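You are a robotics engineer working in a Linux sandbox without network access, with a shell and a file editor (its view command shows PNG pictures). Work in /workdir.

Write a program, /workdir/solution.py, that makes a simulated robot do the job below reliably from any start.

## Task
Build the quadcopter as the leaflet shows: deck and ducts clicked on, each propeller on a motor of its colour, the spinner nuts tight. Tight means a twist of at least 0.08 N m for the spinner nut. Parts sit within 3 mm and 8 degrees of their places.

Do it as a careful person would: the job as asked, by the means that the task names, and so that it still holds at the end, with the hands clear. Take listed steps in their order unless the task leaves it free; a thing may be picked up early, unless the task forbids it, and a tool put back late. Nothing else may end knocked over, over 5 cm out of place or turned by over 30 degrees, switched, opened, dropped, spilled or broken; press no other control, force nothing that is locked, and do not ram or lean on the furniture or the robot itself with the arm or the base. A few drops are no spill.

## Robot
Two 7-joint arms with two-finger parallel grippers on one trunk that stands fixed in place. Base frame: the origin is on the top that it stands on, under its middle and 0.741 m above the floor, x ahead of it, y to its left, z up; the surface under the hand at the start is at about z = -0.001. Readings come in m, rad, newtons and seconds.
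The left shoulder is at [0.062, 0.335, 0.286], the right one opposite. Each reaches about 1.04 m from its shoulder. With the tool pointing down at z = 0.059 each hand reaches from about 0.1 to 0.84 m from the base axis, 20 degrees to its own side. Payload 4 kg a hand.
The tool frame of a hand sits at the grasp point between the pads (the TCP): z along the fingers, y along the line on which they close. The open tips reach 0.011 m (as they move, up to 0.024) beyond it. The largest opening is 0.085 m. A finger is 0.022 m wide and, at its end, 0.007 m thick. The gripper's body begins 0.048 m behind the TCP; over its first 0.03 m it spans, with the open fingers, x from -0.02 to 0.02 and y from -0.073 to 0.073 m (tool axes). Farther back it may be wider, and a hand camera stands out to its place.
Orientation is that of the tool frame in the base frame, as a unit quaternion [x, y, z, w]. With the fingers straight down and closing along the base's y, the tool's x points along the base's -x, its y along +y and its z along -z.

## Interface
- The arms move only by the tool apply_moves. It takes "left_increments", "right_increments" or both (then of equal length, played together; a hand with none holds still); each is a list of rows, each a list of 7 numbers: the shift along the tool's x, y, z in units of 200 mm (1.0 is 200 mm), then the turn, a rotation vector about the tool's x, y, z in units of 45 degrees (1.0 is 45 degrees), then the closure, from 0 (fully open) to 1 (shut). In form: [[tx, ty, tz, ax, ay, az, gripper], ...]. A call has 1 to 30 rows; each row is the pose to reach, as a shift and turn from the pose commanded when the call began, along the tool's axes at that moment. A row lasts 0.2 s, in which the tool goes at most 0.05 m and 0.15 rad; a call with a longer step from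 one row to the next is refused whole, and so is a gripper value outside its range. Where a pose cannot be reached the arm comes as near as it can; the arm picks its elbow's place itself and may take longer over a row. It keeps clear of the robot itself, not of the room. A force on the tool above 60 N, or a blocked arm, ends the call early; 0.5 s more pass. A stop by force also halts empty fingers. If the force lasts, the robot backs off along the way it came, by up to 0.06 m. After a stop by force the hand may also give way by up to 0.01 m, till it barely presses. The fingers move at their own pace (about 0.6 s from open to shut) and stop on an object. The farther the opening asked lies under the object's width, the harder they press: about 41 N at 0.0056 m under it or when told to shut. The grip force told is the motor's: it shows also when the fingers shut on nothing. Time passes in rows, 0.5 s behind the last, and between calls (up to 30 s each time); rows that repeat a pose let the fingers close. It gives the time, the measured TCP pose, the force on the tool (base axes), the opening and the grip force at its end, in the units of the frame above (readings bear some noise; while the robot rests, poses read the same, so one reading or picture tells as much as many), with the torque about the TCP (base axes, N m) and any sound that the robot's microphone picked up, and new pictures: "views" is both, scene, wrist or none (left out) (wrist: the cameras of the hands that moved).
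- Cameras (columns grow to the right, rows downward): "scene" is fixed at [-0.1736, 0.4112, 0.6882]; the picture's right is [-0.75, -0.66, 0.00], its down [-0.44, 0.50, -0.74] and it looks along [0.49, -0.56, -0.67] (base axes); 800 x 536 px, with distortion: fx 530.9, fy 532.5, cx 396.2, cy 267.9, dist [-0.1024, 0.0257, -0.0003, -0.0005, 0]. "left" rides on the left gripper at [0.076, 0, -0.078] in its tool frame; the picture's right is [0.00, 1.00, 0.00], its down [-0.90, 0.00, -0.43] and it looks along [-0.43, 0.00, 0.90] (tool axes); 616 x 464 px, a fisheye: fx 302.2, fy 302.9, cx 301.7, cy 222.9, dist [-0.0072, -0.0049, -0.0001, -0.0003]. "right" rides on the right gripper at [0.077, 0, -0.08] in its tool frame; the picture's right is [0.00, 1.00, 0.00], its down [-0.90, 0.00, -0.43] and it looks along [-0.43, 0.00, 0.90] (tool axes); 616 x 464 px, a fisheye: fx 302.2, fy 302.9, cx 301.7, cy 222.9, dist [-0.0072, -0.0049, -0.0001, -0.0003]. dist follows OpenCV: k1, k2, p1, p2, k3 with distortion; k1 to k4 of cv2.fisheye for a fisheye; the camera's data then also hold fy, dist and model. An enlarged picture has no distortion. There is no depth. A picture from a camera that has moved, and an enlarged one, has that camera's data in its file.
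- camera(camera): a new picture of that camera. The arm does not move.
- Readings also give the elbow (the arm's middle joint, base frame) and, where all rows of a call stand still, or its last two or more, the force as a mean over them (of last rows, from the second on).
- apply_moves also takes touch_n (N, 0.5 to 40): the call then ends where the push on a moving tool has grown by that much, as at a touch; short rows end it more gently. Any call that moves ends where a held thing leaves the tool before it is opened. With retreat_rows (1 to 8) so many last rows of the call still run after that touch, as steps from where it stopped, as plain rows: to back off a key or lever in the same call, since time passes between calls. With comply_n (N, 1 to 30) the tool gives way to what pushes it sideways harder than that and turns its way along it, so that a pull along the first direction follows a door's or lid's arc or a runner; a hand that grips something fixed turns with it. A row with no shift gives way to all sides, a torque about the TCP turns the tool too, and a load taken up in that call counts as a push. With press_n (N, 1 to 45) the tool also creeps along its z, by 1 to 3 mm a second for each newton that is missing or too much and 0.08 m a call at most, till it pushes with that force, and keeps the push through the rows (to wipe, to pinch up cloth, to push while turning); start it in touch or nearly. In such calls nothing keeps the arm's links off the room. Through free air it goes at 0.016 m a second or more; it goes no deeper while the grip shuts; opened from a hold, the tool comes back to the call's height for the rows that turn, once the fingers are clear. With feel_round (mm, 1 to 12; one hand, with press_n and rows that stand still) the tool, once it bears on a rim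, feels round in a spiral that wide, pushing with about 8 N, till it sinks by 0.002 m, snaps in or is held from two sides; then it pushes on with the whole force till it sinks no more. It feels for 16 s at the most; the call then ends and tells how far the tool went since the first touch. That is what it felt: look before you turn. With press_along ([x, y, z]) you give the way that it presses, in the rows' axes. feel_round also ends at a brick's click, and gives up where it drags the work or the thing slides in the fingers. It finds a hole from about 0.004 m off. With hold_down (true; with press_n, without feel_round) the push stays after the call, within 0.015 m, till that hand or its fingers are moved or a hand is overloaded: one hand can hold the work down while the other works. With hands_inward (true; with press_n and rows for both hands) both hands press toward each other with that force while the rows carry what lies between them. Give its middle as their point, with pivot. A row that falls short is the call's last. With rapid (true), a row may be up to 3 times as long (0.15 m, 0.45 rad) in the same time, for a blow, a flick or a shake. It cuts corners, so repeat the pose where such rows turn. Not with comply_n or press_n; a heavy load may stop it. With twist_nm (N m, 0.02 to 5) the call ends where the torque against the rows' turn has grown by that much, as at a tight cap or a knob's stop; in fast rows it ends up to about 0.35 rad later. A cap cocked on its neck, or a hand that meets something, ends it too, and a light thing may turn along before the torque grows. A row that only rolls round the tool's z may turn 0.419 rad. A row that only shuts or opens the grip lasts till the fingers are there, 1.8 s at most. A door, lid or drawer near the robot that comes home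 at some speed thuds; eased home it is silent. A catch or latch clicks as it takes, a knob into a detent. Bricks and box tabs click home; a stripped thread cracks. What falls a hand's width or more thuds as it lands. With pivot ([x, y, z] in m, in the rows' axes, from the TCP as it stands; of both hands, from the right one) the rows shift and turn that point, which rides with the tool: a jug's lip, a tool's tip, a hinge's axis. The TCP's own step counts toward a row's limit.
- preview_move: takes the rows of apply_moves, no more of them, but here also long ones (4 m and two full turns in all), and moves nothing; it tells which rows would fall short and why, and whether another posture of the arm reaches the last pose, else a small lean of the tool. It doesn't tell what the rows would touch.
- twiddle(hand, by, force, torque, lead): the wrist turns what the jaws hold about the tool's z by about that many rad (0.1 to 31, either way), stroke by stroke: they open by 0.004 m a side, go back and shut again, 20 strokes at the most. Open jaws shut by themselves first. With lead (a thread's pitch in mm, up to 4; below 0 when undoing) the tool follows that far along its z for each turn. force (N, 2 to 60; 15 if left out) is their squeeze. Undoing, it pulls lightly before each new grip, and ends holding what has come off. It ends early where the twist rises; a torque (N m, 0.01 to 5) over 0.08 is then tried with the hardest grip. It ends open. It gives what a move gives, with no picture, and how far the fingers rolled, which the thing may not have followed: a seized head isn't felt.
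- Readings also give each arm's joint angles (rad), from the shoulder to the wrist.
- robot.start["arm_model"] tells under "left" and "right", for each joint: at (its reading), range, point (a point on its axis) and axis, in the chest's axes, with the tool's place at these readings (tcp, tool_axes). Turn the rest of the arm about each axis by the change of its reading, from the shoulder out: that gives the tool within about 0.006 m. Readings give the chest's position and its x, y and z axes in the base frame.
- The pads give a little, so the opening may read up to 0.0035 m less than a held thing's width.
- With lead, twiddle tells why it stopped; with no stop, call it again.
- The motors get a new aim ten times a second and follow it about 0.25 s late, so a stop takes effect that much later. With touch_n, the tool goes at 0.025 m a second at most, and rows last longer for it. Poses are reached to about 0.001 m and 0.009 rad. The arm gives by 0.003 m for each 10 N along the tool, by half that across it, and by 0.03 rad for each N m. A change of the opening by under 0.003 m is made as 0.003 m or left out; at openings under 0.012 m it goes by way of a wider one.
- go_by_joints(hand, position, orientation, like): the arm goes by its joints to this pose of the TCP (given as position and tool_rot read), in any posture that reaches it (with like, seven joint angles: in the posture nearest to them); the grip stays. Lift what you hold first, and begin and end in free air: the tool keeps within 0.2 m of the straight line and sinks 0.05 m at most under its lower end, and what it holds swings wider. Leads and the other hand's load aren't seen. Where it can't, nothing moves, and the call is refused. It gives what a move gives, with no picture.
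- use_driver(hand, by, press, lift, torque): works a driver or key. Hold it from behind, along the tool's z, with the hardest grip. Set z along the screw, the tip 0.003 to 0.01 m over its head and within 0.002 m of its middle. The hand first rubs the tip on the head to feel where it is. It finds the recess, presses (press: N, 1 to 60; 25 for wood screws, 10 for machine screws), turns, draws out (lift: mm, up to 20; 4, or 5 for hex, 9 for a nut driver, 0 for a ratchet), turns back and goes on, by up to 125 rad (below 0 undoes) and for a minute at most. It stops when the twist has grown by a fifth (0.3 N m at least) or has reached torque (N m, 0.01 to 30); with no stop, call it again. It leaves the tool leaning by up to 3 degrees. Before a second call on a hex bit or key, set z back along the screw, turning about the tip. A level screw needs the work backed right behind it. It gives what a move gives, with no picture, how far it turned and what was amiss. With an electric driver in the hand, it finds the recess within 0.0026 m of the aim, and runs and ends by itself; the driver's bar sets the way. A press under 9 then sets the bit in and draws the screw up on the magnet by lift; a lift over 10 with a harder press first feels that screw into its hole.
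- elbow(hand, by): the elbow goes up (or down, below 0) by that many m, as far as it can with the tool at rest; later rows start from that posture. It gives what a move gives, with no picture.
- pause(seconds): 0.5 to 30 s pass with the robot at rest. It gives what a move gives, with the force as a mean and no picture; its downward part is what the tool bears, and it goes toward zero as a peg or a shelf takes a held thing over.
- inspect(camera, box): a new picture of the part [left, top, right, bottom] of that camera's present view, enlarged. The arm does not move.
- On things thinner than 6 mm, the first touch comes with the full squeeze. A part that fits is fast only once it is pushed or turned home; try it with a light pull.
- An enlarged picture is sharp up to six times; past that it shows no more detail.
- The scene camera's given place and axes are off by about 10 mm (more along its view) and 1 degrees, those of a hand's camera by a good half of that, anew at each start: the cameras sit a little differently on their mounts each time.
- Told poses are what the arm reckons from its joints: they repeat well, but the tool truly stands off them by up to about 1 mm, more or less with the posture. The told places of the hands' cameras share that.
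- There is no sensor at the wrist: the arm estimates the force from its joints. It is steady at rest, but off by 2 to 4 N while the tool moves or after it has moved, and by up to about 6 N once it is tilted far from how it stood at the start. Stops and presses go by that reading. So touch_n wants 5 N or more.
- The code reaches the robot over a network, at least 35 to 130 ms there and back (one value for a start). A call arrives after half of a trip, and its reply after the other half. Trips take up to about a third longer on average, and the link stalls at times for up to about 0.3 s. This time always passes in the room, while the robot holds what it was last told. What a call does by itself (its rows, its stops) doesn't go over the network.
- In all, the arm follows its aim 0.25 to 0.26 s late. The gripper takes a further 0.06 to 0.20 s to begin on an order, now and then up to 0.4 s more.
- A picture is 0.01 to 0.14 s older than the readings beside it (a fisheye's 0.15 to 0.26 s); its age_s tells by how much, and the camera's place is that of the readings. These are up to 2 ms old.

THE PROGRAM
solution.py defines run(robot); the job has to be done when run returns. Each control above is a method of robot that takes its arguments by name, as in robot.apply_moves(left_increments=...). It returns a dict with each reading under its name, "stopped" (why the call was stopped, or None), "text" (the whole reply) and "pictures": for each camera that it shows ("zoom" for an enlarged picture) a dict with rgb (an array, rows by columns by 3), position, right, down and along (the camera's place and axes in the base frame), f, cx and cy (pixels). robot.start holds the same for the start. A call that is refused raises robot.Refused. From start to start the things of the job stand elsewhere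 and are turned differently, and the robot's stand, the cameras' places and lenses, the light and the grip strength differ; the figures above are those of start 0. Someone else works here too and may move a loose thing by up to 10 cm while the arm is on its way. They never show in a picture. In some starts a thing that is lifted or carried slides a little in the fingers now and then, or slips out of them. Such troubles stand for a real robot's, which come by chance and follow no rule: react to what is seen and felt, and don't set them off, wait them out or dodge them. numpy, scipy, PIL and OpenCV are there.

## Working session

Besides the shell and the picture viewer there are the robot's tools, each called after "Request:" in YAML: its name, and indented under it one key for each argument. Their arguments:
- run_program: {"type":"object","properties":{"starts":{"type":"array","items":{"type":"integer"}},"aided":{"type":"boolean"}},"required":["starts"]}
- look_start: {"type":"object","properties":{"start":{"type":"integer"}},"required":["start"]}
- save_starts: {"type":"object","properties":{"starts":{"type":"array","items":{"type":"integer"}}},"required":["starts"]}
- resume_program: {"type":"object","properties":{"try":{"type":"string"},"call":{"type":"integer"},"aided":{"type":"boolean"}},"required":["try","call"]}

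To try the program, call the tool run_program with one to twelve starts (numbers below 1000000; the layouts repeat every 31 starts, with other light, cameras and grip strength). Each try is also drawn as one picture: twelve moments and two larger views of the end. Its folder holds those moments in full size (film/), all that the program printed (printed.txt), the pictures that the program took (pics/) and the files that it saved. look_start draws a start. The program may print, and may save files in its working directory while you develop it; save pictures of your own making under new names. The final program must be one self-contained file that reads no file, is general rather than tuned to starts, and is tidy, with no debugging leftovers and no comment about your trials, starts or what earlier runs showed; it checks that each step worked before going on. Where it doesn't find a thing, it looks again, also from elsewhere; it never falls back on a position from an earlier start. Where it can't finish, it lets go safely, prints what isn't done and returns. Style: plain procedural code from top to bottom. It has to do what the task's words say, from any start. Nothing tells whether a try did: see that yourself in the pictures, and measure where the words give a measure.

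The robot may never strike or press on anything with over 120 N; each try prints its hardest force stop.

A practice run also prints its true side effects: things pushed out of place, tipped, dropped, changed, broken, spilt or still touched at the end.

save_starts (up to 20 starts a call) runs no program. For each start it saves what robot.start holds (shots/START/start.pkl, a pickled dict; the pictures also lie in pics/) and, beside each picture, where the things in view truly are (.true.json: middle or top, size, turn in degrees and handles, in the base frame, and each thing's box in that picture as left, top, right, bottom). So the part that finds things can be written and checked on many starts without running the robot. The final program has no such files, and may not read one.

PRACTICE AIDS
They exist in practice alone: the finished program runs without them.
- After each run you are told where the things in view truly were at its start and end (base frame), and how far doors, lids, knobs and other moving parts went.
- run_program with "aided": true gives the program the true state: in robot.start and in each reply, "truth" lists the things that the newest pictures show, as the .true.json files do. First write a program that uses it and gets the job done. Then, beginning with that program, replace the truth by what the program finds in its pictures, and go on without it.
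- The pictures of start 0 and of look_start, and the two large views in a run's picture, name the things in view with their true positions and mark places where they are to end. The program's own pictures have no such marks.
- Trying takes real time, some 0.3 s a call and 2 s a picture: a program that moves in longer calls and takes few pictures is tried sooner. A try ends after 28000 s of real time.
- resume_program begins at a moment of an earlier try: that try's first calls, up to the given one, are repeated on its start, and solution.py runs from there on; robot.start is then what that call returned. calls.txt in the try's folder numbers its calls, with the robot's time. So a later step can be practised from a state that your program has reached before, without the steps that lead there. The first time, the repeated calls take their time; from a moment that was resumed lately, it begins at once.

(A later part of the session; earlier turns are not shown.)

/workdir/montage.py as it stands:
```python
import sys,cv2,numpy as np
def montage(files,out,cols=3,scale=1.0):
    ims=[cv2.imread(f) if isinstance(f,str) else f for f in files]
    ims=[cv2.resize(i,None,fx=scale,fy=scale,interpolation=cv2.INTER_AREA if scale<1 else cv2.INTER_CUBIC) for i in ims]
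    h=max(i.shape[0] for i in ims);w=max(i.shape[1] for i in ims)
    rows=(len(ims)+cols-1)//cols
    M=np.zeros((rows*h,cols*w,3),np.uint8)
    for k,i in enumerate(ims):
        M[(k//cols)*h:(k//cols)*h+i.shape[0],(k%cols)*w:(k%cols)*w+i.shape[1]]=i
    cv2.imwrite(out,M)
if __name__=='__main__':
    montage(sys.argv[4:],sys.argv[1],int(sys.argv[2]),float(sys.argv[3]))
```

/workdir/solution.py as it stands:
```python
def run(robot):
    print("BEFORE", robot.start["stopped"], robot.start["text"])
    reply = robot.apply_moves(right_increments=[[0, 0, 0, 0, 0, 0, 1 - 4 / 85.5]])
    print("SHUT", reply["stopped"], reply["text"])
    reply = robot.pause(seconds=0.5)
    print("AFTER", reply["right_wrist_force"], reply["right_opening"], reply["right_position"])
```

Request:
resume_program:
  try: "052_start245"
  call: 699

```text
start 245: the program ran to its end; ended at 1605 s after 2 calls; force stops 0; side effects: qc spinner3 is still touched; picture: runs/053_start245/film.png
truly, at the start (base frame, m): quadcopter frame middle [0.366, -0.048, 0.017], turned -71.0 degrees; flight board middle [0.237, -0.091, 0.002], turned 14.0 degrees; small camera middle [0.405, -0.183, 0.009], turned -31.0 degrees; flight battery middle [0.543, -0.358, 0.009], turned 99.0 degrees; orange propeller middle [0.318, -0.338, 0.015], turned -55.0 degrees; green propeller middle [0.352, -0.314, 0.015], turned -55.0 degrees; green propeller middle [0.386, -0.29, 0.015], turned -55.0 degrees; orange propeller middle [0.42, -0.265, 0.015], turned -55.0 degrees; battery deck middle [0.13, -0.124, 0.002], turned 70.0 degrees; propeller duct middle [0.135, 0.21, 0.008], turned 26.0 degrees; propeller duct middle [0.191, 0.015, 0.008], turned 101.0 degrees; propeller duct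 middle [0.459, 0.291, 0.008], turned -143.0 degrees; propeller duct middle [0.314, 0.13, 0.008], turned 72.0 degrees; spinner nut middle [0.262, -0.151, 0.003], turned -173.0 degrees; spinner nut middle [0.485, -0.105, 0.003], turned -71.0 degrees; spinner nut middle [0.487, -0.213, 0.003], turned 2.0 degrees
truly, at the end (base frame, m): quadcopter frame middle [0.369, -0.045, 0.017], turned -74.0 degrees; flight board middle [0.373, -0.044, 0.018], turned 106.0 degrees; small camera middle [0.314, -0.062, 0.021], turned -74.0 degrees; flight battery middle [0.373, -0.044, 0.05], turned 106.0 degrees; orange propeller middle [0.302, 0.006, 0.026], turned 37.0 degrees; green propeller middle [0.341, -0.124, 0.026], turned 4.0 degrees; green propeller middle [0.398, 0.034, 0.026], turned -168.0 degrees; orange propeller middle [0.436, -0.096, 0.026], turned -164.0 degrees; battery deck middle [0.373, -0.044, 0.04], turned 106.0 degrees; propeller duct middle [0.302, 0.006, 0.021], turned -74.0 degrees; propeller duct middle [0.34, -0.124, 0.021], turned 106.0 degrees; propeller duct middle [0.437, -0.096, 0.022], turned 15.0 degrees; propeller duct middle [0.398, 0.034, 0.021], turned -74.0 degrees; spinner nut middle [0.398, 0.034, 0.041], turned -119.0 degrees; spinner nut middle [0.436, -0.096, 0.041], turned 103.0 degrees; spinner nut middle [0.485, 0.075, 0.003], turned 61.0 degrees
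BEFORE None time_s: 1602.5
left_position: [0.3498, 0.3997, 0.3401]
left_tool_rot: [0.989, 0.15, 0.0, 0.002]
left_wrist_force: [-0.3, 1.1, 2.3]
left_moment: [0.11, -0.23, -0.21]
left_opening: 0.0259
left_grasp_force: 0.0
left_joint angles: [-0.108, -0.03, 0.131, 1.782, 0.002, 1.389, -0.061]
left_elbow: [0.048, 0.334, 0.706]
right_position: [0.6243, -0.3482, 0.0226]
right_tool_rot: [0.408, 0.896, -0.072, 0.16]
right_wrist_force: [1.7, 1.1, 1.5]
right_moment: [-0.11, 0.62, -0.19]
right_opening: 0.0266
right_grasp_force: 0.2
right_joint angles: [0.162, 0.838, 0.065, 1.676, 0.534, 0.489, 1.705]
right_elbow: [0.37, -0.285, 0.5671]
right joints allow a turn about the tool's z of: [6.109, -1.745]
chest position: [-0.0001, 0.0, 0.2859]
chest axes: [[1.0, 0.0, 0.0], [0.0, 1.0, 0.0], [0.0, 0.0, 1.0]]
SHUT None time_s: 1603.5
left_position: [0.3498, 0.3997, 0.3401]
left_tool_rot: [0.989, 0.15, 0.0, 0.002]
left_wrist_force: [-0.4, 0.9, 2.1]
left_mean force: [-0.41, 1.08, 2.21]
left_moment: [0.13, -0.25, -0.21]
left_opening: 0.0259
left_grasp_force: 0.1
left_joint angles: [-0.108, -0.03, 0.131, 1.782, 0.002, 1.389, -0.061]
left_elbow: [0.048, 0.334, 0.706]
right_position: [0.6244, -0.3481, 0.0228]
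right_tool_rot: [0.408, 0.896, -0.072, 0.16]
right_wrist_force: [1.8, 1.1, 1.8]
right_mean force: [1.72, 1.11, 1.57]
right_moment: [-0.11, 0.59, -0.2]
right_opening: 0.0151
right_grasp_force: 37.8
right_joint angles: [0.162, 0.836, 0.065, 1.676, 0.534, 0.489, 1.705]
right_elbow: [0.369, -0.285, 0.5671]
right joints allow a turn about the tool's z of: [6.109, -1.745]
chest position: [-0.0001, 0.0, 0.2859]
chest axes: [[1.0, 0.0, 0.0], [0.0, 1.0, 0.0], [0.0, 0.0, 1.0]]
AFTER [1.8, 1.1, 1.9] 0.0151 [0.6244, -0.3481, 0.0228]
```

```bash
cd /workdir && cp solution_050.py solution.py && for d in runs/050_* runs/051_* runs/052_*; do cmp -s solution.py $d/solution.py || echo "differs: $d"; done; python3 -m py_compile solution.py && wc -l solution.py && grep -nE "open\(|imread|pickle|truth|np\.load|imwrite" solution.py; python3 - <<'EOF'
import glob,cv2
from montage import montage
ims=[]
for st,c in [(240,107),(244,632),(246,118),(246,710),(243,226)]:
    d=f'runs/052_start{st}'
    ks=[k for k,l in enumerate(l for l in open(d+'/calls.txt') if l.strip()) if l.split()[3]=='inspect']
    z=sorted(glob.glob(d+'/pics/*_zoom.png'),key=lambda f:int(f.split('/')[-1].split('_')[0]))
    n=max(i for i,k in enumerate(ks) if k<c-1)
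    for m in (n-1,n,n+1,n+2):
        im=cv2.resize(cv2.imread(z[m]),(240,180),interpolation=cv2.INTER_AREA)
        cv2.putText(im,f'{st}:{ks[m]+1}',(3,14),cv2.FONT_HERSHEY_SIMPLEX,0.45,(0,255,255),1); ims.append(im)
montage(ims,'/tmp/ev052.png',cols=4)
EOF
```

```text
2524 solution.py
```

View /tmp/ev052.png

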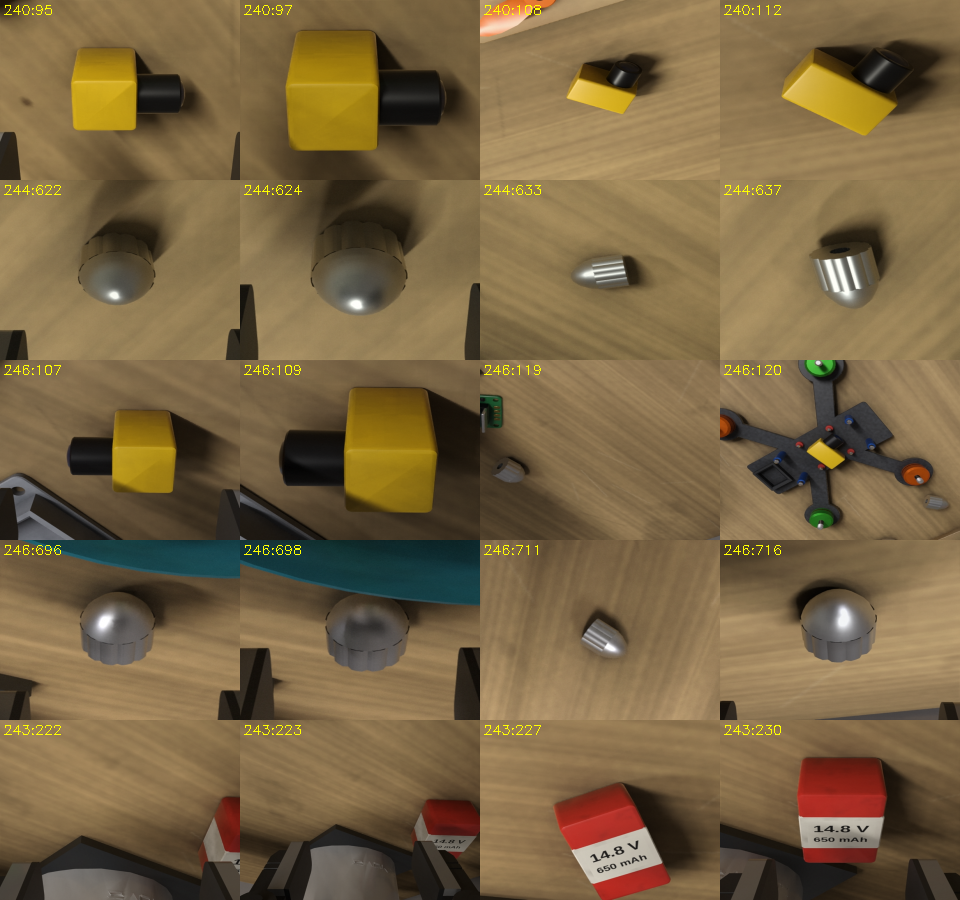

